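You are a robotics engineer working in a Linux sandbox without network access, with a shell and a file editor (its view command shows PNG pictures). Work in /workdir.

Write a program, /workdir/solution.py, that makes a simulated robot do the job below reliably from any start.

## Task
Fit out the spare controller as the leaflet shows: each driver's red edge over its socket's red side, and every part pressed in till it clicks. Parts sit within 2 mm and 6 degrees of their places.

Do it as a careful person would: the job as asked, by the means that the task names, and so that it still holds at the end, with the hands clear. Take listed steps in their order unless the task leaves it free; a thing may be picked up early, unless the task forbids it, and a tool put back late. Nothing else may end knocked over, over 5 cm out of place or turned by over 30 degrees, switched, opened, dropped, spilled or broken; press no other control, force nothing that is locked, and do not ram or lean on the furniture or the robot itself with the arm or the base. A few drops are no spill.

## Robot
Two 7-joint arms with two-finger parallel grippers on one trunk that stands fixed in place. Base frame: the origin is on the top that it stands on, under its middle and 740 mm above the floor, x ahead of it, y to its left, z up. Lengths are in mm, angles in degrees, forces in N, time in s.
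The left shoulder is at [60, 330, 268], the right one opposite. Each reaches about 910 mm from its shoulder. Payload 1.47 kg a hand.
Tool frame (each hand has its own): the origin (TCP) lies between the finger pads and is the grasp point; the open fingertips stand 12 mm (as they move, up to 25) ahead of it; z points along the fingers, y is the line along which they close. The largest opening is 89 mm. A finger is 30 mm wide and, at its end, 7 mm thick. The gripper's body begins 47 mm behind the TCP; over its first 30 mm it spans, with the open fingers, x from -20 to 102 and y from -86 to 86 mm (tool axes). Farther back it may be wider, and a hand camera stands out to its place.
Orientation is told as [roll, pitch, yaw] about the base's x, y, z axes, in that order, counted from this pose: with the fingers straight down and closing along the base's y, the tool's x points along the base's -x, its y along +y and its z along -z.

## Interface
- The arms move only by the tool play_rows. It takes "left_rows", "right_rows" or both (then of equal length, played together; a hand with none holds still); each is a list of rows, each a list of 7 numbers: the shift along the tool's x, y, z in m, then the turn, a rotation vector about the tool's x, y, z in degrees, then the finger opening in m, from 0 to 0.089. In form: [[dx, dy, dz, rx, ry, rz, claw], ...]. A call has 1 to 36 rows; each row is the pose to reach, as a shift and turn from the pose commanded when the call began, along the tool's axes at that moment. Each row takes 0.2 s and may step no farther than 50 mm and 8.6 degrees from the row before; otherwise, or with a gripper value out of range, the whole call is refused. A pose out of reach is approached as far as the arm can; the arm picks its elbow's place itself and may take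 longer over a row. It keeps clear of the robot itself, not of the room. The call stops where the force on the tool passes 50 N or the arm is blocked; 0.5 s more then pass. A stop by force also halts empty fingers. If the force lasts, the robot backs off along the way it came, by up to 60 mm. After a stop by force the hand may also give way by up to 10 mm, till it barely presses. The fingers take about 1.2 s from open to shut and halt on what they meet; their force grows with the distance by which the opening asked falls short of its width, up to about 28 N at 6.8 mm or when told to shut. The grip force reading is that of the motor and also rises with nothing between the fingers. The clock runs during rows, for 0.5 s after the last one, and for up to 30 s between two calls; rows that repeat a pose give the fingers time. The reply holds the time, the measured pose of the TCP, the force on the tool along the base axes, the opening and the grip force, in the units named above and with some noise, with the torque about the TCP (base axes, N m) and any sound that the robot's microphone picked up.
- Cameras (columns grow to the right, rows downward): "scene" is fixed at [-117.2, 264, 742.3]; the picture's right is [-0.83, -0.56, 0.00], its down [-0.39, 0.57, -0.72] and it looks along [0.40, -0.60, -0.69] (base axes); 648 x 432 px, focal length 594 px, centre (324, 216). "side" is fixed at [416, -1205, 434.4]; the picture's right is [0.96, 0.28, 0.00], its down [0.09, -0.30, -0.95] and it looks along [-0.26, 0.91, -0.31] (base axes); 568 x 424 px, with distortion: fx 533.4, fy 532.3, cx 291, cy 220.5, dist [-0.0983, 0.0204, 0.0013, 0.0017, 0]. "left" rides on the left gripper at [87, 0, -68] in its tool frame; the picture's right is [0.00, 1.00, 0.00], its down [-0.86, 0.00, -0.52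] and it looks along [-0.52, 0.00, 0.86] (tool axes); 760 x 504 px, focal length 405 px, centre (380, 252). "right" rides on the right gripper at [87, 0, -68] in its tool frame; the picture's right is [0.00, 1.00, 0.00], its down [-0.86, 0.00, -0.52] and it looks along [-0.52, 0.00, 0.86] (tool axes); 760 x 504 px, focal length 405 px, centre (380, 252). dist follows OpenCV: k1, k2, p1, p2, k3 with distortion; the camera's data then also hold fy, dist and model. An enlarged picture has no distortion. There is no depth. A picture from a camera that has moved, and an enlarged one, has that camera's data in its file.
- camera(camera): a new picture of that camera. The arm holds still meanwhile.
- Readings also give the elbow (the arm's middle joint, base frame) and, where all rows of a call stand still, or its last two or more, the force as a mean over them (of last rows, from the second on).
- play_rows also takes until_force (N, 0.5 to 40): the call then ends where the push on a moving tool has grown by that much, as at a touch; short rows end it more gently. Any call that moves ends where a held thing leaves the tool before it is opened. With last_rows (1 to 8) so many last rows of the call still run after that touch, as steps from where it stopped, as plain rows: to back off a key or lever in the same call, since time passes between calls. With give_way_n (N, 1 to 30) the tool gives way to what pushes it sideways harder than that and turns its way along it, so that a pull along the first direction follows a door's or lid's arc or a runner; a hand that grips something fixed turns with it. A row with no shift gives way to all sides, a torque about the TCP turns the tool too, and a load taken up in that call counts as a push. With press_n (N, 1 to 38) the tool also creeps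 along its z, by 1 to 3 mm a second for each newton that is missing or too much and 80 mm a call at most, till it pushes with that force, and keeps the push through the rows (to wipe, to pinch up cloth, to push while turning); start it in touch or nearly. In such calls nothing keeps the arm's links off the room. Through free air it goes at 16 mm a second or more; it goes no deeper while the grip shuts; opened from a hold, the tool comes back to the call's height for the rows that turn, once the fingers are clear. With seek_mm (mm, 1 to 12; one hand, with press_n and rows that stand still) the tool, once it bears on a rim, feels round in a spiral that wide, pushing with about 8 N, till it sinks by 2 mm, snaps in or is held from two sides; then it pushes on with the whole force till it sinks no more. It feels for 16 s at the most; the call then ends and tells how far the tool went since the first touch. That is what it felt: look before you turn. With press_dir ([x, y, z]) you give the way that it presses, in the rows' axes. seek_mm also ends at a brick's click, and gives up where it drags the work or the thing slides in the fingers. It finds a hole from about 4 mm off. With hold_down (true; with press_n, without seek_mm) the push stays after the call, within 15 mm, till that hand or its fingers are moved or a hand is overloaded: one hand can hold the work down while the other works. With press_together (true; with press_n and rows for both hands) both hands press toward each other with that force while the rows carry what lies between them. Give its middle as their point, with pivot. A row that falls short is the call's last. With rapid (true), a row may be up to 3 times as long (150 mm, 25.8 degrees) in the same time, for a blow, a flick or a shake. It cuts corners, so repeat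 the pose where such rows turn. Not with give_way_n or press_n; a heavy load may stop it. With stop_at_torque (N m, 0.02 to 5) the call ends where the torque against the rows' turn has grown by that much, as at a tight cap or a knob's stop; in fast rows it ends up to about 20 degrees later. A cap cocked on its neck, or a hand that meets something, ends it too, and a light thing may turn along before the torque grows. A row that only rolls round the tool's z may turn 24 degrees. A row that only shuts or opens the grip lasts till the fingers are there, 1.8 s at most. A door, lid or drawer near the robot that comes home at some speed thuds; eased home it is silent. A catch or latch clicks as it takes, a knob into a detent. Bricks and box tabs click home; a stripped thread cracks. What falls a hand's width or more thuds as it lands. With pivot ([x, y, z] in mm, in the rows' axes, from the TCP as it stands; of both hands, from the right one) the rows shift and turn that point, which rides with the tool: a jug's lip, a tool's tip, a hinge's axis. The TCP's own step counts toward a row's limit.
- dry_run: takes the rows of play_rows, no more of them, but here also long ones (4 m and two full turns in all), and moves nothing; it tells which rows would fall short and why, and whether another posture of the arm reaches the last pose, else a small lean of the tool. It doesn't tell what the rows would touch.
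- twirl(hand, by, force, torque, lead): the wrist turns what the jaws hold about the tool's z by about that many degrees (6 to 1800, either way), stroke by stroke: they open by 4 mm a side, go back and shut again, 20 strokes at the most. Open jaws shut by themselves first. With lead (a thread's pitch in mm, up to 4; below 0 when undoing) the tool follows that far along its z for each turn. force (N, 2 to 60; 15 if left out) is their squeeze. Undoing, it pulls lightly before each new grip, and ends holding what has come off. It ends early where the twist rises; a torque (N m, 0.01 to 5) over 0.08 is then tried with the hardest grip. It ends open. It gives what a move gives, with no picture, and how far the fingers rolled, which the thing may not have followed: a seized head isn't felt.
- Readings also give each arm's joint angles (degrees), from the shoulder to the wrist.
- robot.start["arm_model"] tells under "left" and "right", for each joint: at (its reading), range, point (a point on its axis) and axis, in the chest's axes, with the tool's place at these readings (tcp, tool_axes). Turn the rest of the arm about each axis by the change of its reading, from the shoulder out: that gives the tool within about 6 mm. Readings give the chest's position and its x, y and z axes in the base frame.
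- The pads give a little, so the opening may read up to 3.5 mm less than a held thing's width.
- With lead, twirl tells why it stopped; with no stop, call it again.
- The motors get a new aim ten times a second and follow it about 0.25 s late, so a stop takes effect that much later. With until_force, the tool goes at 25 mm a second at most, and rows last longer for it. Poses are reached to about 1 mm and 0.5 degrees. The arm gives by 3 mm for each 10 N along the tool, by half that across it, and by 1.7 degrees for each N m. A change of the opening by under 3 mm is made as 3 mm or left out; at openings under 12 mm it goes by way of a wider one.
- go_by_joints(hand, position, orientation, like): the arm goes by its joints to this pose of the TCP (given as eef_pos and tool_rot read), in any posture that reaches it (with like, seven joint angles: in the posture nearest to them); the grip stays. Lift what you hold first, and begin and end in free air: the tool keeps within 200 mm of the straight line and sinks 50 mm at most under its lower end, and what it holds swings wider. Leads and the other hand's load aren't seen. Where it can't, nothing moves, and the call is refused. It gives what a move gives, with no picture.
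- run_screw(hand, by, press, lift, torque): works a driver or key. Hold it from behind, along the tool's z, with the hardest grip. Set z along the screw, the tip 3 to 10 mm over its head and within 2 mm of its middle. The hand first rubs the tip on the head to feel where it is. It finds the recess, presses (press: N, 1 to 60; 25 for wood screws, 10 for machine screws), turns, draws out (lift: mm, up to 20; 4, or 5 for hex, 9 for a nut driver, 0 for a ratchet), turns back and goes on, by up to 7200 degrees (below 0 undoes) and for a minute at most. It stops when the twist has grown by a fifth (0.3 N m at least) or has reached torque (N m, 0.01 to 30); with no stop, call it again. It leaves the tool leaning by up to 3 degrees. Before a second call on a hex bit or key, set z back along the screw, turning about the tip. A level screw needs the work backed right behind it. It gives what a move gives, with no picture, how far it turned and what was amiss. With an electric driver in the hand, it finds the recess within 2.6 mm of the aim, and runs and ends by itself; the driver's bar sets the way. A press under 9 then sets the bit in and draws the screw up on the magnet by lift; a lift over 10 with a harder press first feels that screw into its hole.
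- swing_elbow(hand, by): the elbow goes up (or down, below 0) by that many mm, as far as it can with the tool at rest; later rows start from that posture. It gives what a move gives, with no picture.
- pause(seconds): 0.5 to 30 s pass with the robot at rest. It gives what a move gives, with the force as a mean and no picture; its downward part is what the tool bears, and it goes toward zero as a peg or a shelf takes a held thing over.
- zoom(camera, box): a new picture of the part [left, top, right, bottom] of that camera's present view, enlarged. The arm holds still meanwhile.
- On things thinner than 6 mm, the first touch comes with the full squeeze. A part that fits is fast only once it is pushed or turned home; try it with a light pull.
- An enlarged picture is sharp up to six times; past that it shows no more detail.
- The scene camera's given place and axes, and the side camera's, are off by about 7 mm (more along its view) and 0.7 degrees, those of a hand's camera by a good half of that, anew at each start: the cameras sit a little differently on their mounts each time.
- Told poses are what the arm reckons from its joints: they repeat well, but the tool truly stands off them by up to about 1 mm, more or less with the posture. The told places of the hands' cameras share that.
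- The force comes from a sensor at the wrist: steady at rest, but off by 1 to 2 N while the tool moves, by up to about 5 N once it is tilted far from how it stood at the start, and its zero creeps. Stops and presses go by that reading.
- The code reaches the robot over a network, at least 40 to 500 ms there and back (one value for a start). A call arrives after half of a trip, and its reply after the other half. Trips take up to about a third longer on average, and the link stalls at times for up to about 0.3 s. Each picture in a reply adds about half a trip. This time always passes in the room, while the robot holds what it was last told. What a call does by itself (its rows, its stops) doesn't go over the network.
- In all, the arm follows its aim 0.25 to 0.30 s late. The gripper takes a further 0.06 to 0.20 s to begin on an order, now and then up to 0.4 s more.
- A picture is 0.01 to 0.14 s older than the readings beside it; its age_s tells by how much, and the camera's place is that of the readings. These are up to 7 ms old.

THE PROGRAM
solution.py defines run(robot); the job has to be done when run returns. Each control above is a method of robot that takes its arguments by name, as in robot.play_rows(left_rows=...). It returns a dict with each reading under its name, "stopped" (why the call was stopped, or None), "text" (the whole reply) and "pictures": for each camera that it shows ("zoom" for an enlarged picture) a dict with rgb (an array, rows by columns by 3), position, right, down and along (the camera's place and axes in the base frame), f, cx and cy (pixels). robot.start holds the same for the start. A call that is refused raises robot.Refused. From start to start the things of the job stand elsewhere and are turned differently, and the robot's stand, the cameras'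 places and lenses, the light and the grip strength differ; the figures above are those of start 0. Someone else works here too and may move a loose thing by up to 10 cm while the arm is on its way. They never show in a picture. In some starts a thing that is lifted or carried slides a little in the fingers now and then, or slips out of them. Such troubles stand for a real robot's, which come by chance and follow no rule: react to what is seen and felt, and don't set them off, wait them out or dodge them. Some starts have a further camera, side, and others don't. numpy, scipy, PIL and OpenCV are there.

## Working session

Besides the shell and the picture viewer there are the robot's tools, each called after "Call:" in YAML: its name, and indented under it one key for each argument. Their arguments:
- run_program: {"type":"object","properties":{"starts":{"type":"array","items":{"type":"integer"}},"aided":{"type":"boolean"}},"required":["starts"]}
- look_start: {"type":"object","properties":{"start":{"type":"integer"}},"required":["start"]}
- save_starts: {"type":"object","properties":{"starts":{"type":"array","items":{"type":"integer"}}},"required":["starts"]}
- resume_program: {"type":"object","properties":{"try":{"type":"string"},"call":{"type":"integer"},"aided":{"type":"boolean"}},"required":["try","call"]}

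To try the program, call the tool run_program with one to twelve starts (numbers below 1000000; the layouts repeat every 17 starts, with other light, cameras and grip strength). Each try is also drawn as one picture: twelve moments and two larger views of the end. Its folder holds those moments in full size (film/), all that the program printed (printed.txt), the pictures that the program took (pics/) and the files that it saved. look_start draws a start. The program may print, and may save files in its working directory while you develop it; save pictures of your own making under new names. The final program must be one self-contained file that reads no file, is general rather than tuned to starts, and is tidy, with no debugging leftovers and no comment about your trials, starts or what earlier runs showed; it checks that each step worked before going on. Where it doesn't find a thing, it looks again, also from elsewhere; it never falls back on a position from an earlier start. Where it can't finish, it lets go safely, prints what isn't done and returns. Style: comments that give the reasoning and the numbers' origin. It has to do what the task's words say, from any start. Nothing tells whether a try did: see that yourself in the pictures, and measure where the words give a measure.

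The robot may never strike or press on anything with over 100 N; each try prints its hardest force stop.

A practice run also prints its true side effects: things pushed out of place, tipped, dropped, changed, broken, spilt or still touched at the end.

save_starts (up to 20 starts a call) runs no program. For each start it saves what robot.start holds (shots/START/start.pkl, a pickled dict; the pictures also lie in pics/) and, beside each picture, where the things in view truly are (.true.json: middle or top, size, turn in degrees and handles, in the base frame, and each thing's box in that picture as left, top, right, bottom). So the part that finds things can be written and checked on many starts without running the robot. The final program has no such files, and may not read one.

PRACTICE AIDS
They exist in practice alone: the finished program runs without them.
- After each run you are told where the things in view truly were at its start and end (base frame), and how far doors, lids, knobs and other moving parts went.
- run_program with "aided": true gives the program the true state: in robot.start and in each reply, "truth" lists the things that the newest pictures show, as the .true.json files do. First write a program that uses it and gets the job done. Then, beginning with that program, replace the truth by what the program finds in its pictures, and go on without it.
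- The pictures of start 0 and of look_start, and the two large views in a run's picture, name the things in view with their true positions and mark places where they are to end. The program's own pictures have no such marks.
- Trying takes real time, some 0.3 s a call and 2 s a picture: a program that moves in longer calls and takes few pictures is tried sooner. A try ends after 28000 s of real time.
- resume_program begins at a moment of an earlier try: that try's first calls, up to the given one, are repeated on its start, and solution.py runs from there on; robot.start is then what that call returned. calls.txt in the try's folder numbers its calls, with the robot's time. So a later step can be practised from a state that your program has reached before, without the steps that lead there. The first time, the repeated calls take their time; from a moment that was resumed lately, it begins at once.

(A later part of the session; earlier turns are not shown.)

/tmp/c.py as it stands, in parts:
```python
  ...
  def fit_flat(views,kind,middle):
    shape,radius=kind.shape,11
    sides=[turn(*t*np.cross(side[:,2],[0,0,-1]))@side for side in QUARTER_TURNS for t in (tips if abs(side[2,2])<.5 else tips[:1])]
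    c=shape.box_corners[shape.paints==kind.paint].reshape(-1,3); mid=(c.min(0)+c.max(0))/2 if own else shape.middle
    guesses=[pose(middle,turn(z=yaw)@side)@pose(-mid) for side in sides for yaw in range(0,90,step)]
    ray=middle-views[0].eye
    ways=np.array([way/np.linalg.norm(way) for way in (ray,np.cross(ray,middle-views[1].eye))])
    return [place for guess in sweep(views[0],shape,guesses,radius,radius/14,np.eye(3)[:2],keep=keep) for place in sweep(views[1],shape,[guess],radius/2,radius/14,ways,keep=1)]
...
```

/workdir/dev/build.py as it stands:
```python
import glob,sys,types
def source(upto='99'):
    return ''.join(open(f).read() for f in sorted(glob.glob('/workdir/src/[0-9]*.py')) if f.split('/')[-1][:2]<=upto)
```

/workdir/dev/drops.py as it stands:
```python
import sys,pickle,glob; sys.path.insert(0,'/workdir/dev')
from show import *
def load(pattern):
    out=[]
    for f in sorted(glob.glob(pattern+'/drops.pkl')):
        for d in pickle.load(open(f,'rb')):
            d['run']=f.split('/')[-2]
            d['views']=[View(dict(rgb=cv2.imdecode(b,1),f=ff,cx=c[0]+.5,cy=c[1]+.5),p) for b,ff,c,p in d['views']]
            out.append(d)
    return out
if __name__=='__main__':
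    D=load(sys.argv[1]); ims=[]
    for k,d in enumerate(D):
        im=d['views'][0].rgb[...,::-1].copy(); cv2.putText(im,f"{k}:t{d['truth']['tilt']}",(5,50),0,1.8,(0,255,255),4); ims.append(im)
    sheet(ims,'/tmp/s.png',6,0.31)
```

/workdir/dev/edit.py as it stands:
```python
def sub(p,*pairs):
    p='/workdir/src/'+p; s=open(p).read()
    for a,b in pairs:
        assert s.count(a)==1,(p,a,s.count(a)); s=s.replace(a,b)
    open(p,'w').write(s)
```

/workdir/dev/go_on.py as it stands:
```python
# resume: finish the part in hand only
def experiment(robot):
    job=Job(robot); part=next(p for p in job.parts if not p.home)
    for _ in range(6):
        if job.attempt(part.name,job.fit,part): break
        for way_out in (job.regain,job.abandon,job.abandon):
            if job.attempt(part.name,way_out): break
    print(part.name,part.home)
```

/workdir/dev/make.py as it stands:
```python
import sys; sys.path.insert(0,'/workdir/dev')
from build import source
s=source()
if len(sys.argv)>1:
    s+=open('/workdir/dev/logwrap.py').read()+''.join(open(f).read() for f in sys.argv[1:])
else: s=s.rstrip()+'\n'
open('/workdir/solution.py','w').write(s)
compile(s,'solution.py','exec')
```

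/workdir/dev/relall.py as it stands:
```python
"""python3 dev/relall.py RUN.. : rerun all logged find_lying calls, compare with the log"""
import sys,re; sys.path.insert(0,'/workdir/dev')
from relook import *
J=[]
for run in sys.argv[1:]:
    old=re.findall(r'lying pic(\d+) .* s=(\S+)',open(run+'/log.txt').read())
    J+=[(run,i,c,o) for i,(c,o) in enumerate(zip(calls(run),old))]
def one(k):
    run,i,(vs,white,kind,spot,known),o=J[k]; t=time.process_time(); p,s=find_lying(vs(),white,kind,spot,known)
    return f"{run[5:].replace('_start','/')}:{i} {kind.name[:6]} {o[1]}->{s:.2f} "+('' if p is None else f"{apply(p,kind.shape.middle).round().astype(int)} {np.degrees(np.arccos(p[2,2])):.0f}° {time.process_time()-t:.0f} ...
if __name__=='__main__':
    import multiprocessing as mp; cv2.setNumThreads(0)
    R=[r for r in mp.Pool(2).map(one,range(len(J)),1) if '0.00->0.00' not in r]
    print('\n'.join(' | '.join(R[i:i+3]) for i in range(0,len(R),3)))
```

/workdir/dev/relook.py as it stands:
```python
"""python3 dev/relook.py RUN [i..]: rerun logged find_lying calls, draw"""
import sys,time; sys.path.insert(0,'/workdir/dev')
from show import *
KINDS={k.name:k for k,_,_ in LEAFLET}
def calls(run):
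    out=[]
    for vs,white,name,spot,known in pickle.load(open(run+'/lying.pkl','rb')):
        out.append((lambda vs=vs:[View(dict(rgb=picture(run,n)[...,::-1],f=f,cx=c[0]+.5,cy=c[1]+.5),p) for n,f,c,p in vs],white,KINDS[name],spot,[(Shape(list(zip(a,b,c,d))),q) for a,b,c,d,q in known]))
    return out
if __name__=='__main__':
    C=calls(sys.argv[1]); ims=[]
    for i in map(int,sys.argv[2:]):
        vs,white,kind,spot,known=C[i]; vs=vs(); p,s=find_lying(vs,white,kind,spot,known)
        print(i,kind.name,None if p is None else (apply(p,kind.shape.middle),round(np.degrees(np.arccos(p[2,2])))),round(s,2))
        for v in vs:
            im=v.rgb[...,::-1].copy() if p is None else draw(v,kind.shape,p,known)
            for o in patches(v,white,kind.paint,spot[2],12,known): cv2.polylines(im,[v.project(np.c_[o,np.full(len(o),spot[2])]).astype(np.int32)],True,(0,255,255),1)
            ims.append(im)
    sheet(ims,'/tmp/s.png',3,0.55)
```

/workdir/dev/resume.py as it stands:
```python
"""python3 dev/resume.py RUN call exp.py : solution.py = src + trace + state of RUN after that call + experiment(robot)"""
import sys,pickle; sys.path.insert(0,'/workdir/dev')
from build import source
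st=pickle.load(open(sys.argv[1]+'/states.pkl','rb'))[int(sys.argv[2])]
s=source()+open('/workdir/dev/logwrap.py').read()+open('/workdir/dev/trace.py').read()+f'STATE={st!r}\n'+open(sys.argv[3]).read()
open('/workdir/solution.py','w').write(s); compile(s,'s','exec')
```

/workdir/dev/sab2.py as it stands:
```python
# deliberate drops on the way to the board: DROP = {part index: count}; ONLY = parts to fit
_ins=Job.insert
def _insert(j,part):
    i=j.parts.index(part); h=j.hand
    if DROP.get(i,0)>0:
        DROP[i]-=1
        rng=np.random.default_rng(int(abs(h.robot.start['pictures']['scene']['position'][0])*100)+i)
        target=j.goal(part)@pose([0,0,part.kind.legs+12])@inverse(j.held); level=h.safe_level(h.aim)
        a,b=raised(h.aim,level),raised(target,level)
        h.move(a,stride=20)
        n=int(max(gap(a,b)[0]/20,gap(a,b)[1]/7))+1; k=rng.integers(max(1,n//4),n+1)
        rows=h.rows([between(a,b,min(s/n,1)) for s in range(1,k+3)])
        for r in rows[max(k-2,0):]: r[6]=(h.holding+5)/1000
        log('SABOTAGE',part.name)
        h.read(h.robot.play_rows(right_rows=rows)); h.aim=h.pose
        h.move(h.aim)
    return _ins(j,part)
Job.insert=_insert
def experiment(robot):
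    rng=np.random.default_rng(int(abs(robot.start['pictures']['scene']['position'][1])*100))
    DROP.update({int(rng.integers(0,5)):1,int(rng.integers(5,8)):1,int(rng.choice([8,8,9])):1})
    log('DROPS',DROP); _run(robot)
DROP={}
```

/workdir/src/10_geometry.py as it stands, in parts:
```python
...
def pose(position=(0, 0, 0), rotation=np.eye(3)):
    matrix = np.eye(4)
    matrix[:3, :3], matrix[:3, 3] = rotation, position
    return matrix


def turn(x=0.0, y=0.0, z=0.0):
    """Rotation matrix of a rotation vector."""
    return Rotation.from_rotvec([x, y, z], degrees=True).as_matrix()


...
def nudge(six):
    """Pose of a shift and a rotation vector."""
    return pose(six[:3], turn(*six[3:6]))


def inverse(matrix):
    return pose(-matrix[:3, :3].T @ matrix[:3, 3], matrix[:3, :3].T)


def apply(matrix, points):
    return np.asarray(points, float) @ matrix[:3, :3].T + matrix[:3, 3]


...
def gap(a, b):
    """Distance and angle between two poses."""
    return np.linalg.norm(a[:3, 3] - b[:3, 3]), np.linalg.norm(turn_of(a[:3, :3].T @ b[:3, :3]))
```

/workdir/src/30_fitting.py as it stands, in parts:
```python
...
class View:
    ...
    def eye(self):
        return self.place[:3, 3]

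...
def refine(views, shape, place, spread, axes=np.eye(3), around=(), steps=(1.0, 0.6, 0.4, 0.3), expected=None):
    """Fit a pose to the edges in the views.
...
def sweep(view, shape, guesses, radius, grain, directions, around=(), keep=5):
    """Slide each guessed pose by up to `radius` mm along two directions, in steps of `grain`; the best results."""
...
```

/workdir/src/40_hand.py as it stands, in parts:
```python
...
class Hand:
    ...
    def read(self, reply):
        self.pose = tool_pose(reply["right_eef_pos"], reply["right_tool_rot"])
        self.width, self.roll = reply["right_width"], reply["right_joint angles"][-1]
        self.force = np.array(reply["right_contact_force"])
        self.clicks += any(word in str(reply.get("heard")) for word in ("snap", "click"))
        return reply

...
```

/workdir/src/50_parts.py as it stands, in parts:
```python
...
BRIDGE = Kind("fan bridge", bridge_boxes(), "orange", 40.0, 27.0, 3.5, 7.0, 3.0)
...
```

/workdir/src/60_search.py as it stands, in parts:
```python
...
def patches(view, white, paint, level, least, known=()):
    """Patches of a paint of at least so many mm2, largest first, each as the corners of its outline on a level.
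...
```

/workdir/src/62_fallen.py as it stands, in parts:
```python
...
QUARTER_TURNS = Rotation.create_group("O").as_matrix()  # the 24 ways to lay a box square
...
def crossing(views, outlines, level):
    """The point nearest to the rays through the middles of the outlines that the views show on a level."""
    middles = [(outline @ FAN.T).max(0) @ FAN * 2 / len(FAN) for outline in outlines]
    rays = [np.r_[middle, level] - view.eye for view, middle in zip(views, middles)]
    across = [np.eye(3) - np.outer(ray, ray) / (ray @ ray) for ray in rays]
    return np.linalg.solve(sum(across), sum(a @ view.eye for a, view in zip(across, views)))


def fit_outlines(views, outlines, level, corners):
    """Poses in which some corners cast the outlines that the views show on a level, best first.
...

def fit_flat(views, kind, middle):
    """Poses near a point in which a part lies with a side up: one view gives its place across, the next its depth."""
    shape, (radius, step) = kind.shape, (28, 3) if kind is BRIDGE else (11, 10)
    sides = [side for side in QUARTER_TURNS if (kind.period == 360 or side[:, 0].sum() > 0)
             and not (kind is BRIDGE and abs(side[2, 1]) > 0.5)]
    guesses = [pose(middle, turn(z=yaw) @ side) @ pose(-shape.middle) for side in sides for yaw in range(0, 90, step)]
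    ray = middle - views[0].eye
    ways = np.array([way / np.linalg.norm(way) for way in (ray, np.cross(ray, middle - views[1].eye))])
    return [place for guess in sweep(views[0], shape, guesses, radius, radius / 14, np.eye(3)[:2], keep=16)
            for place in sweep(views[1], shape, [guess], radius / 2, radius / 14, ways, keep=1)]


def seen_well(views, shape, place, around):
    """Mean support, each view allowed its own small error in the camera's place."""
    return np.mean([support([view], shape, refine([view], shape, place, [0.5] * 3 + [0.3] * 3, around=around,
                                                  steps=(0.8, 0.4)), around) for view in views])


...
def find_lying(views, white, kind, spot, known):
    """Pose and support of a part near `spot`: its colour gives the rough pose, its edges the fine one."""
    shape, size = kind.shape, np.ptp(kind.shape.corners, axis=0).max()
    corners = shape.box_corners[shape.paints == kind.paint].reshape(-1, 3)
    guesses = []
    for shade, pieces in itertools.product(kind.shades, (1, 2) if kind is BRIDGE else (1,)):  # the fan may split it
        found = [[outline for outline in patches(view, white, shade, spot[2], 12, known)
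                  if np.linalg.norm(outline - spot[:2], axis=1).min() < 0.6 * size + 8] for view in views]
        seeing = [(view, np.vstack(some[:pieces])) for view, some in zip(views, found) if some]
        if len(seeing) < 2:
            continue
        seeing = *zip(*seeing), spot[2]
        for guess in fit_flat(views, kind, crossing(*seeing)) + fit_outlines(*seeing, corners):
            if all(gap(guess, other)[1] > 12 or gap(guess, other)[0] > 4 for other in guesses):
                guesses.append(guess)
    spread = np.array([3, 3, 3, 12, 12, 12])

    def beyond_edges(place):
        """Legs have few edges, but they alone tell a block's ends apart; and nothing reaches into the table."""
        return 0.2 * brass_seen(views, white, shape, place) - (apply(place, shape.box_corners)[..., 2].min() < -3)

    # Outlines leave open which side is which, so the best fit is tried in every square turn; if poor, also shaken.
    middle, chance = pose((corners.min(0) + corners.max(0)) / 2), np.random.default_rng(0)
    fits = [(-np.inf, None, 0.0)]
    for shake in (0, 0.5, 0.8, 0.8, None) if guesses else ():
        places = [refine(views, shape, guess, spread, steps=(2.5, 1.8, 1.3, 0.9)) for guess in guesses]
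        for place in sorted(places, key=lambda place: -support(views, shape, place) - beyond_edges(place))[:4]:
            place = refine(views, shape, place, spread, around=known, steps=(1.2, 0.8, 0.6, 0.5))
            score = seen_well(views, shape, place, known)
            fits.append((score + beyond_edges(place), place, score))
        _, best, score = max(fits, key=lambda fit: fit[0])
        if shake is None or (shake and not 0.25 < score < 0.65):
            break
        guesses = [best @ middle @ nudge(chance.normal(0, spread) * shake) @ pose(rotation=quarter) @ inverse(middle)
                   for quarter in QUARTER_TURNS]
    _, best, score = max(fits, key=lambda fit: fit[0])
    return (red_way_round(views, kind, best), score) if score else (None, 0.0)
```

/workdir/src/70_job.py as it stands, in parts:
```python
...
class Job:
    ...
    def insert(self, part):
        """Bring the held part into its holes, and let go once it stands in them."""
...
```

```bash
cd /workdir && cat > /tmp/d.py <<'E'
import sys,time; sys.path.insert(0,'/workdir/dev')
from relook import *
C=calls('runs/034_start32')
true=pose([337.44,-536.1,7.36],turn(-11.65,-135.3,108.35))
for i in (7,9):
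    vs,white,kind,spot,known=C[i]; views=vs(); shape=kind.shape
    print('true mid',apply(true,shape.middle),'spot',spot)
    p=refine(views,shape,true,np.array([3,3,3,12,12,12]),steps=(2.5,1.8,1.3,0.9,0.6)); print('from true',seen_well(views,shape,p,known),gap(p,true))
    for v in views:
        print([ (o.mean(0),round(cv2.contourArea(o))) for o in patches(v,white,'gold',spot[2],12,known)])
    found=[[o for o in patches(v,white,'gold',spot[2],12,known) if np.linalg.norm(o-spot[:2],axis=1).min()<0.6*23+8] for v in views]
    seeing=[(v,s[0]) for v,s in zip(views,found) if s]; seeing=*zip(*seeing),spot[2]
    print('cross',crossing(*seeing))
    print([np.round(gap(g,p)) for g in fit_flat(views,kind,crossing(*seeing))])
    corners=shape.box_corners[shape.paints==kind.paint].reshape(-1,3)
    print([np.round(gap(g,p)) for g in fit_outlines(*seeing,corners)][:10])
E
OMP_NUM_THREADS=1 python3 /tmp/d.py | sed 's/array//g; s/dtype=float32//g'; OMP_NUM_THREADS=1 python3 dev/relook.py runs/034_start32 7
```

```text
true mid [ 336.53 -541.29    6.18] spot [ 337.22 -540.09   12.  ]
from true 0.7858996102751524 (np.float64(0.5078083435035691), np.float64(1.7673289442047229))
[(([ 332.88, -548.  ], ), 176), (([ 336.85, -534.3 ], ), 118)]
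[(([ 340.67, -548.24], ), 211), (([ 340.46, -533.16], ), 221)]
[(([ 335.38, -550.06], ), 240)]
cross [ 336.02 -546.94    9.11]
[([ 13., 119.]), ([ 10., 119.]), ([  9., 125.]), ([ 12., 119.]), ([ 10., 109.]), ([ 10., 125.]), ([  7., 153.]), ([  9., 160.]), ([  8., 140.]), ([ 11., 125.]), ([  8., 140.]), ([ 11., 120.]), ([ 12., 133.]), ([ 10., 120.]), ([ 11., 144.]), ([  7., 137.])]
[([ 17., 179.]), ([ 13., 177.]), ([17., 88.]), ([ 17., 179.]), ([13., 92.]), ([ 17., 179.]), ([13., 92.]), ([ 17., 180.]), ([ 13., 178.]), ([ 17., 180.])]
true mid [ 336.53 -541.29    6.18] spot [ 337.22 -540.09   12.  ]
from true 0.846318609590472 (np.float64(0.5183054046053143), np.float64(1.0892468104504172))
[(([ 334.8 , -547.47], ), 172), (([ 337.23, -534.06], ), 126)]
[(([ 337.74, -548.35], ), 166), (([ 336.09, -536.36], ), 98), (([ 341.84, -529.56], ), 73)]
[(([ 333.95, -550.2 ], ), 231), (([ 335.35, -532.65], ), 95)]
cross [ 335.7  -547.51   10.51]
[([  7., 160.]), ([  9., 167.]), ([  4., 110.]), ([ 8., 99.]), ([ 5., 96.]), ([  6., 105.]), ([  9., 144.]), ([  8., 151.]), ([  7., 110.]), ([ 10., 174.]), ([ 16., 180.]), ([ 11., 157.]), ([ 7., 99.]), ([  6., 153.]), ([ 10., 144.]), ([ 15., 174.])]
[([ 16., 112.]), ([15., 69.]), ([ 15., 176.]), ([ 16., 112.]), ([ 16., 112.]), ([15., 69.]), ([15., 69.]), ([ 15., 176.]), ([ 16., 174.]), ([ 15., 176.])]
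7 gold driver (array([ 341.2 , -542.56,   19.54]), 88) 0.3
```

View /tmp/s.png

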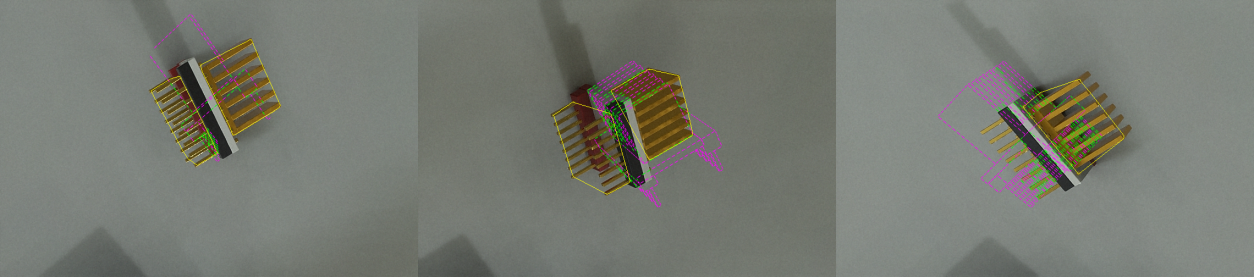

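```bash
cd /workdir && python3 - <<'E'
exec(open('dev/edit.py').read())
sub('62_fallen.py',
("""    sides = [side for side in QUARTER_TURNS if (kind.period == 360 or side[:, 0].sum() > 0)
             and not (kind is BRIDGE and abs(side[2, 1]) > 0.5)]
""","""    slump = 12 if kind.period == 360 else 0  # a driver on its side lies head down, on its rim and its heat sink
    sides = [turn(*slump * np.cross(side[:, 2], [0, 0, -1])) @ side for side in QUARTER_TURNS
             if (kind.period == 360 or side[:, 0].sum() > 0) and not (kind is BRIDGE and abs(side[2, 1]) > 0.5)]
"""),
("""    guesses = []
    for shade, pieces""","""    middle, guesses = pose((corners.min(0) + corners.max(0)) / 2), []

    def square_turns(place):
        \"\"\"Outlines leave open which side is which.\"\"\"
        return [place @ middle @ pose(rotation=quarter) @ inverse(middle) for quarter in QUARTER_TURNS]

    for shade, pieces"""),
("""        for guess in fit_flat(views, kind, crossing(*seeing)) + fit_outlines(*seeing, corners):
""","""        outlined = fit_outlines(*seeing, corners)
        for guess in fit_flat(views, kind, crossing(*seeing)) + square_turns(outlined[0]) + outlined:
"""),
("""    # Outlines leave open which side is which, so the best fit is tried in every square turn; if poor, also shaken.
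    middle, chance = pose((corners.min(0) + corners.max(0)) / 2), np.random.default_rng(0)
""","""    # The best fit is tried again in every square turn; if poor, also shaken.
    chance = np.random.default_rng(0)
"""),
("""        guesses = [best @ middle @ nudge(chance.normal(0, spread) * shake) @ pose(rotation=quarter) @ inverse(middle)
                   for quarter in QUARTER_TURNS]
""","""        guesses = [place @ middle @ nudge(chance.normal(0, spread) * shake) @ inverse(middle) for place in square_turns(best)]
"""))
E
OMP_NUM_THREADS=1 python3 dev/relall.py runs/034_start32 runs/033_start31
```

```text
034/32:2 gold d 0.40->0.52 [ 299 -590    7] 101° 27s | 034/32:4 gold d 0.33->0.34 [ 302 -588    7] 102° 26s | 034/32:6 gold d 0.88->0.88 [ 299 -588    7] 102° 14s
034/32:7 gold d 0.30->0.81 [ 336 -541    6] 101° 14s | 034/32:8 gold d 0.32->0.90 [ 336 -542    7] 102° 15s | 034/32:9 gold d 0.29->0.68 [ 336 -542    7] 101° 15s
034/32:10 gold d 0.30->0.31 [ 340 -539    7] 100° 27s | 034/32:11 gold d 0.29->0.89 [ 337 -541    7] 103° 14s | 034/32:12 gold d 0.89->0.89 [ 337 -541    6] 103° 14s
033/31:1 gold d 0.68->0.75 [ 140 -309    7] 102° 19s | 033/31:2 gold d 0.37->0.21 [ 135 -307    6] 104° 20s | 033/31:3 gold d 0.45->0.45 [ 139 -309    6] 103° 34s
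033/31:4 gold d 0.22->0.67 [ 139 -310    7] 103° 20s | 033/31:5 gold d 0.26->0.75 [ 140 -309    7] 102° 20s | 033/31:6 gold d 0.21->0.25 [ 143 -306   12] 105° 18s
033/31:7 gold d 0.30->0.45 [ 138 -310    5] 100° 33s | 033/31:8 gold d 0.28->0.71 [ 140 -309    7] 102° 20s
```

```bash
cd /workdir && python3 - <<'E'
exec(open('dev/edit.py').read())
sub('62_fallen.py',
("""    # The best fit is tried again in every square turn; if poor, also shaken.
""","""    # The best fit is tried again in every square turn, and a heat sink's fin further on; if poor, also shaken.
"""),
("""        guesses = [place @ middle @ nudge(chance.normal(0, spread) * shake) @ inverse(middle) for place in square_turns(best)]
""","""        guesses = square_turns(best) + [best @ pose(way * by) for way in np.eye(3) for by in (-5.5, -2.8, 2.8, 5.5)]
        guesses = [place @ middle @ nudge(chance.normal(0, spread) * shake) @ inverse(middle) for place in guesses]
"""))
E
OMP_NUM_THREADS=1 python3 dev/relall.py runs/034_start32 runs/033_start31
```

```text
034/32:2 gold d 0.40->0.52 [ 299 -590    7] 101° 33s | 034/32:4 gold d 0.33->0.34 [ 302 -588    7] 102° 31s | 034/32:6 gold d 0.88->0.88 [ 299 -588    7] 102° 16s
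034/32:7 gold d 0.30->0.81 [ 336 -541    6] 101° 16s | 034/32:8 gold d 0.32->0.90 [ 336 -542    7] 102° 17s | 034/32:9 gold d 0.29->0.85 [ 336 -542    7] 102° 17s
034/32:10 gold d 0.30->0.30 [ 341 -541    7] 92° 32s | 034/32:11 gold d 0.29->0.89 [ 337 -541    7] 103° 16s | 034/32:12 gold d 0.89->0.89 [ 337 -541    6] 103° 16s
033/31:1 gold d 0.68->0.75 [ 140 -309    7] 102° 21s | 033/31:2 gold d 0.37->0.23 [ 141 -307    7] 105° 22s | 033/31:3 gold d 0.45->0.71 [ 139 -309    7] 103° 34s
033/31:4 gold d 0.22->0.67 [ 139 -310    7] 103° 22s | 033/31:5 gold d 0.26->0.75 [ 140 -309    7] 102° 22s | 033/31:6 gold d 0.21->0.25 [ 143 -306   12] 105° 20s
033/31:7 gold d 0.30->0.60 [ 138 -311    7] 103° 40s | 033/31:8 gold d 0.28->0.71 [ 140 -309    8] 103° 21s
```

```bash
cd /workdir && OMP_NUM_THREADS=1 python3 dev/relook.py runs/034_start32 2 4 10
```

```text
2 gold driver (array([ 298.82, -590.16,    7.25]), 101) 0.52
4 gold driver (array([ 301.83, -587.84,    7.12]), 102) 0.34
10 gold driver (array([ 340.65, -541.  ,    6.79]), 92) 0.3
```

View /tmp/s.png

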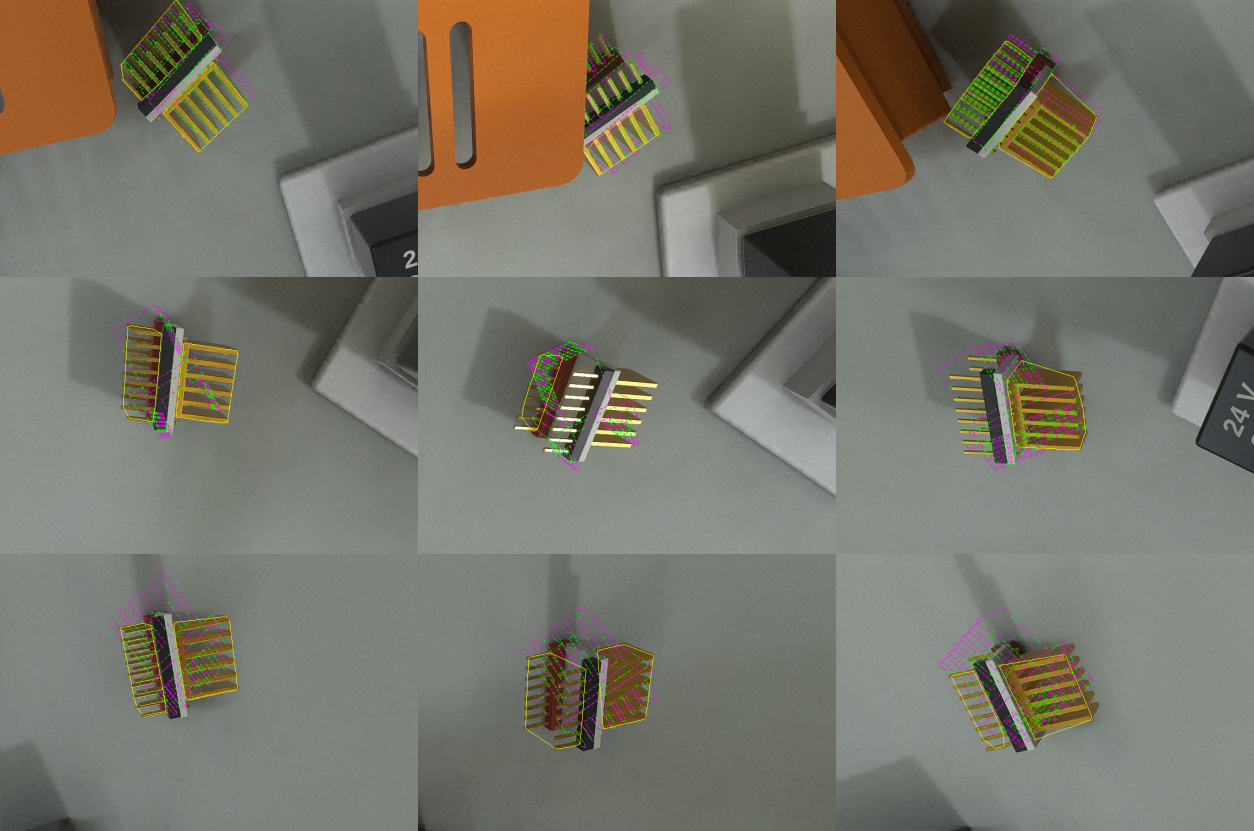

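```bash
cd /workdir && sed -n '/^def fit_flat/,/^def seen_well/p' src/62_fallen.py && python3 - <<'E'
exec(open('dev/edit.py').read())
s=open('src/62_fallen.py').read()
a=s.index('def fit_flat'); b=s.index('def seen_well')
s=s[:a]+'''def fit_flat(views, kind, middle):
    """The best few poses near a point for each side up: one view gives a part's place across, the next its depth."""
    shape, (radius, step) = kind.shape, (28, 3) if kind is BRIDGE else (11, 8)
    slump = 12 if kind.period == 360 else 0  # a driver on its side lies head down, on its rim and its heat sink
    sides = [turn(), turn(x=180), turn(y=90 + slump), turn(x=90 + slump), turn(y=-90 - slump), turn(x=-90 - slump)]
    ray = middle - views[0].eye
    ways = np.array([way / np.linalg.norm(way) for way in (ray, np.cross(ray, middle - views[1].eye))])
    places = []
    for side in sides[:3 if kind is BRIDGE else 6 if slump else 4]:  # the others are the same again, or on end
        yaws = range(0, kind.period if abs(side[2, 2]) > 0.5 else 360, step)
        guesses = [pose(middle, turn(z=yaw) @ side) @ pose(-shape.middle) for yaw in yaws]
        for guess in sweep(views[0], shape, guesses, radius, radius / 14, np.eye(3)[:2], keep=5):
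            places += sweep(views[1], shape, [guess], radius / 2, radius / 14, ways, keep=1)
    return places


'''+s[b:]
open('src/62_fallen.py','w').write(s)
E
OMP_NUM_THREADS=1 python3 dev/relall.py runs/034_start32 runs/033_start31
```

```text
def fit_flat(views, kind, middle):
    """Poses near a point in which a part lies with a side up: one view gives its place across, the next its depth."""
    shape, (radius, step) = kind.shape, (28, 3) if kind is BRIDGE else (11, 10)
    slump = 12 if kind.period == 360 else 0  # a driver on its side lies head down, on its rim and its heat sink
    sides = [turn(*slump * np.cross(side[:, 2], [0, 0, -1])) @ side for side in QUARTER_TURNS
             if (kind.period == 360 or side[:, 0].sum() > 0) and not (kind is BRIDGE and abs(side[2, 1]) > 0.5)]
    guesses = [pose(middle, turn(z=yaw) @ side) @ pose(-shape.middle) for side in sides for yaw in range(0, 90, step)]
    ray = middle - views[0].eye
    ways = np.array([way / np.linalg.norm(way) for way in (ray, np.cross(ray, middle - views[1].eye))])
    return [place for guess in sweep(views[0], shape, guesses, radius, radius / 14, np.eye(3)[:2], keep=16)
            for place in sweep(views[1], shape, [guess], radius / 2, radius / 14, ways, keep=1)]


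def seen_well(views, shape, place, around):
034/32:2 gold d 0.40->0.87 [ 298 -588    8] 102° 19s | 034/32:4 gold d 0.33->0.84 [ 299 -588    7] 102° 18s | 034/32:6 gold d 0.88->0.88 [ 299 -588    7] 102° 18s
034/32:7 gold d 0.30->0.81 [ 336 -541    6] 101° 18s | 034/32:8 gold d 0.32->0.90 [ 336 -542    7] 102° 19s | 034/32:9 gold d 0.29->0.85 [ 336 -542    7] 102° 19s
034/32:10 gold d 0.30->0.85 [ 336 -542    7] 101° 19s | 034/32:11 gold d 0.29->0.89 [ 337 -541    7] 103° 18s | 034/32:12 gold d 0.89->0.89 [ 337 -541    6] 103° 18s
033/31:1 gold d 0.68->0.70 [ 140 -309    8] 102° 24s | 033/31:2 gold d 0.37->0.31 [ 138 -312    8] 94° 42s | 033/31:3 gold d 0.45->0.73 [ 139 -309    7] 103° 25s
033/31:4 gold d 0.22->0.61 [ 140 -308    9] 103° 42s | 033/31:5 gold d 0.26->0.75 [ 140 -309    7] 102° 25s | 033/31:6 gold d 0.21->0.24 [ 143 -307    9] 109° 22s
033/31:7 gold d 0.30->0.73 [ 140 -309    7] 103° 30s | 033/31:8 gold d 0.28->0.70 [ 140 -309    8] 103° 24s
```

```bash
cd /workdir; python3 dev/resume.py runs/032_start30 360 dev/go_on.py; (OMP_NUM_THREADS=1 python3 dev/relall.py runs/032_start28 runs/032_start34 runs/032_start42 runs/031_start27 runs/029_start* runs/030_start* > /tmp/rel.txt 2>&1; OMP_NUM_THREADS=1 python3 dev/lying.py 'runs/026_*' > /tmp/ly.txt 2>&1) > /dev/null 2>&1 &
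echo started
```

```text
started
```

Call:
resume_program:
  try: "032_start30"
  call: 360

```text
start 30: the program ran to its end; ended at 671 s after 103 calls; force stops 0; side effects: none; picture: runs/035_start30/film.png
truly, at the start (base frame, mm): blue stepper driver middle [266.0, -244.0, 16.0], turned -98.0 degrees; blue stepper driver middle [325.0, -202.0, 16.0], turned -98.0 degrees; blue stepper driver middle [369.0, -259.0, 16.0], turned -98.0 degrees; gold stepper driver middle [318.0, -251.0, 16.0], turned -98.0 degrees; gold stepper driver middle [273.0, -194.0, 16.0], turned -98.0 degrees; red fuse middle [280.0, -589.0, 15.0], turned -109.0 degrees; blue fuse middle [193.0, -559.0, 15.0], turned -109.0 degrees; yellow fuse middle [236.0, -574.0, 15.0], turned -109.0 degrees; bed relay middle [323.0, -604.0, 22.0], turned -109.0 degrees; fan bridge middle [377.0, -396.0, 22.0], turned -77.0 degrees; carriage leaflet middle [549.0, 88.0, 133.0], turned -90.0 degrees; thumb nut middle [266.0, 60.0, 41.0], turned -90.0 degrees; thumb nut middle [266.0, 116.0, 41.0], turned -90.0 degrees; carriage wheel middle [266.0, 60.0, 19.0], turned -90.0 degrees; front plate middle [236.0, 88.0, 38.0], turned -90.0 degrees; fuse stand middle [258.0, -582.0, 7.0], turned -109.0 degrees
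truly, at the end (base frame, mm): blue stepper driver middle [277.0, -405.0, 26.0], turned -90.0 degrees; blue stepper driver middle [277.0, -347.0, 26.0], turned -90.0 degrees; blue stepper driver middle [277.0, -376.0, 26.0], turned -90.0 degrees; gold stepper driver middle [277.0, -463.0, 26.0], turned -90.0 degrees; gold stepper driver middle [277.0, -434.0, 26.0], turned -90.0 degrees; red fuse middle [221.0, -343.0, 24.0], turned -90.0 degrees; blue fuse middle [221.0, -381.0, 24.0], turned 90.0 degrees; yellow fuse middle [236.0, -574.0, 15.0], turned -109.0 degrees; bed relay middle [323.0, -604.0, 22.0], turned -109.0 degrees; fan bridge middle [378.0, -396.0, 22.0], turned -78.0 degrees; antistatic mat middle [321.0, -227.0, 2.0], turned -98.0 degrees; fuse stand middle [258.0, -582.0, 7.0], turned -109.0 degrees; carriage leaflet middle [549.0, 88.0, 133.0], turned -90.0 degrees; carriage wheel middle [230.0, -112.0, 17.0], turned -90.0 degrees; wheel stand middle [230.0, -112.0, 9.0], turned -90.0 degrees; controller leaflet middle [557.0, -403.0, 133.0], turned -85.0 degrees
blue fuse in the 15 A holder True
```

```bash
cd /workdir && for i in $(seq 56); do pgrep -f "dev/relall.py|dev/lying.py" >/dev/null || break; sleep 10; done; cat /tmp/rel.txt; tail -40 /tmp/ly.txt | cut -c1-120
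```

```text
032/28:1 blue d 0.81->0.81 [ 285 -290    9] 101° 17s | 032/28:2 blue d 0.80->0.80 [ 351 -633    9] 102° 16s | 032/28:4 blue f 0.78->0.78 [ 258 -451   22] 179° 5s
032/28:5 blue f 0.76->0.76 [ 259 -451   22] 179° 4s | 032/28:6 blue f 0.80->0.80 [ 259 -451   21] 179° 4s | 032/28:7 blue f 0.81->0.82 [ 201 -617    9] 180° 4s
032/28:8 blue f 0.81->0.81 [ 206 -609    2] 86° 5s | 032/28:10 relay 0.19->0.22 [ 236 -457   19] 2° 9s | 032/28:11 relay 0.72->0.72 [ 279 -536    8] 92° 9s
032/28:12 relay 0.78->0.84 [ 201 -630    8] 90° 9s | 032/34:1 blue d 0.90->0.90 [ 256 -129   11] 103° 19s | 032/34:2 blue d 0.19->0.86 [ 277 -546    7] 103° 17s
032/34:3 blue d 0.87->0.87 [ 277 -546    7] 102° 17s | 032/34:5 red fu 0.81->0.81 [ 272 -419    2] 87° 5s | 032/34:6 red fu 0.79->0.79 [ 276 -546    2] 83° 5s
032/34:7 fan br 0.55->0.55 [ 329 -336   17] 72° 26s | 032/34:8 fan br 0.57->0.57 [ 276 -543   21] 90° 28s | 032/42:1 blue d 0.80->0.69 [ 238 -296   10] 99° 21s
032/42:2 blue d 0.77->0.90 [ 323 -542    6] 101° 17s | 032/42:4 blue f 0.76->0.76 [ 201 -433   15] 94° 5s | 032/42:5 blue f 0.83->0.83 [ 320 -541    2] 85° 5s
032/42:7 yellow 0.75->0.75 [ 150 -467    9] 89° 6s | 032/42:8 yellow 0.81->0.81 [ 307 -539    9] 88° 5s | 032/42:9 yellow 0.79->0.79 [ 351 -462    3] 91° 5s
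032/42:10 yellow 0.84->0.84 [ 322 -540    2] 86° 5s | 032/42:11 relay 0.17->0.26 [ 206 -510  -27] 10° 11s | 032/42:12 relay 0.79->0.79 [ 136 -483    8] 89° 8s
032/42:13 relay 0.74->0.75 [ 337 -540    8] 88° 9s | 031/27:0 fan br 0.24->0.57 [ 387 -448   17] 72° 30s | 031/27:1 fan br 0.23->0.57 [ 387 -448   17] 72° 30s
031/27:2 fan br 0.38->0.57 [ 387 -448   17] 72° 28s | 031/27:3 fan br 0.59->0.59 [ 387 -448   18] 72° 29s | 031/27:4 fan br 0.63->0.63 [ 335 -543   21] 90° 29s
031/27:5 fan br 0.62->0.62 [ 351 -676   21] 90° 27s | 029/11:0 relay 0.73->0.11 [ 288 -516   10] 78° 5s | 029/11:1 relay 0.31->0.77 [ 322 -645    8] 90° 8s
029/11:2 relay 0.73->0.73 [ 323 -645    8] 89° 8s | 029/11:3 relay 0.65->0.65 [ 323 -644    8] 89° 8s | 029/11:4 relay 0.71->0.71 [ 321 -644    8] 88° 9s
029/11:6 relay 0.37->0.12 [ 266 -597   11] 88° 6s | 029/11:9 relay 0.14->0.19 [ 414 -505   -7] 179° 6s | 029/11:10 relay 0.25->0.45 [ 401 -415   26] 4° 13s
029/11:11 relay 0.24->0.49 [ 399 -414   21] 0° 14s | 029/11:13 relay 0.26->0.19 [ 402 -484   -8] 176° 6s | 029/11:14 relay 0.14->0.22 [ 417 -342   15] 104° 12s
029/11:15 relay 0.13->0.32 [  31 -741   27] 5° 11s | 029/11:17 relay 0.13->0.25 [ 343 -573    8] 89° 6s | 029/11:18 relay 0.01->0.00 
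029/11:19 relay 0.15->0.17 [ 416 -507   -8] 179° 6s | 029/11:20 fan br 0.19->0.60 [ 414 -423   21] 89° 29s | 029/11:21 fan br 0.19->0.61 [ 414 -423   21] 89° 30s
029/11:22 fan br 0.61->0.61 [ 414 -423   20] 89° 28s | 029/11:23 fan br 0.62->0.62 [ 185 -586   21] 90° 29s | 029/11:24 fan br 0.61->0.61 [ 203 -629   21] 90° 27s
029/11:25 fan br 0.76->0.76 [ 330 -405   22] 0° 18s | 029/4:0 relay 0.42->0.34 [ 243 -462   31] 5° 12s | 029/4:1 relay 0.75->0.75 [ 246 -525    7] 90° 9s
029/4:2 relay 0.73->0.74 [ 247 -525    8] 90° 9s | 029/4:3 relay 0.73->0.74 [ 247 -525    8] 90° 9s | 029/4:4 fan br 0.70->0.70 [ 363 -349   22] 0° 20s
029/7:1 relay 0.75->0.75 [ 392 -411   11] 90° 9s | 029/7:2 relay 0.72->0.72 [ 293 -591    9] 90° 9s | 029/7:4 relay 0.23->0.77 [ 256 -536   10] 87° 8s
029/7:5 relay 0.70->0.70 [ 255 -536   11] 86° 8s | 029/7:7 relay 0.21->0.74 [ 270 -599    9] 90° 8s | 029/7:8 relay 0.44->0.73 [ 269 -599    8] 90° 8s
029/7:9 fan br 0.15->0.66 [ 308 -313   38] 1° 17s | 029/7:10 fan br 0.16->0.66 [ 307 -314   37] 1° 19s | 029/7:11 fan br 0.18->0.66 [ 308 -313   38] 1° 18s
029/7:12 fan br 0.22->0.66 [ 308 -314   38] 1° 17s | 029/7:13 fan br 0.67->0.67 [ 308 -314   38] 1° 17s | 030/27:0 blue d 0.96->0.96 [ 251 -245   15] 0° 17s
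030/27:2 blue d 0.92->0.92 [ 192 -562   12] 0° 16s | 030/27:3 blue d 0.95->0.95 [ 148 -250   16] 1° 22s
0 red fu s=0.83 err=0.7 tilt 88/87 cpu=5 | 1 blue f s=0.83 err=0.9 tilt 98/98 cpu=5 | 2 yellow s=0.82 err=1.2 tilt 98/98
3 relay s=0.72 err=0.4 tilt 90/90 cpu=9 | 4 fan br s=0.75 err=1.2 tilt 0/0 cpu=15 | 5 red fu s=0.60 err=0.7 tilt 161/161
6 blue f s=0.79 err=0.5 tilt 180/180 cpu=4 | 7 yellow s=0.69 err=1.5 tilt 177/180 cpu=4 | 8 relay s=0.77 err=0.8 tilt 90
9 fan br s=0.20 err=11.4 tilt 176/72 cpu=14 BAD | 10 red fu s=0.80 err=0.4 tilt 87/87 cpu=5 | 11 blue f s=0.82 err=0.4 t
12 yellow s=0.83 err=0.8 tilt 88/87 cpu=4 | 13 relay s=0.68 err=0.2 tilt 92/90 cpu=8 | 14 fan br s=0.20 err=6.0 tilt 2/0
15 red fu s=0.85 err=0.4 tilt 87/87 cpu=5 | 16 blue f s=0.86 err=0.6 tilt 86/87 cpu=5 | 17 yellow s=0.84 err=0.9 tilt 87
18 relay s=0.67 err=0.5 tilt 153/154 cpu=9 | 19 blue d s=0.91 err=0.5 tilt 103/103 cpu=17 | 20 gold d s=0.91 err=0.9 til
21 gold d s=0.84 err=1.1 tilt 102/102 cpu=20 | 22 red fu s=0.72 err=1.1 tilt 75/74 cpu=5 | 23 blue f s=0.81 err=0.4 tilt
24 yellow s=0.77 err=0.4 tilt 96/97 cpu=4 | 25 relay s=0.74 err=0.3 tilt 89/90 cpu=8 | 26 fan br s=0.55 err=0.7 tilt 165
27 red fu s=0.80 err=1.1 tilt 88/87 cpu=5 | 28 blue f s=0.87 err=0.7 tilt 86/87 cpu=5 | 29 yellow s=0.83 err=1.1 tilt 87
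30 relay s=0.68 err=1.2 tilt 88/90 cpu=7 | 31 fan br s=0.15 err=36.2 tilt 90/180 cpu=14 BAD
```

```bash
cd /workdir && python3 dev/make.py dev/trace.py dev/sab2.py
```

```text
(no output)
```

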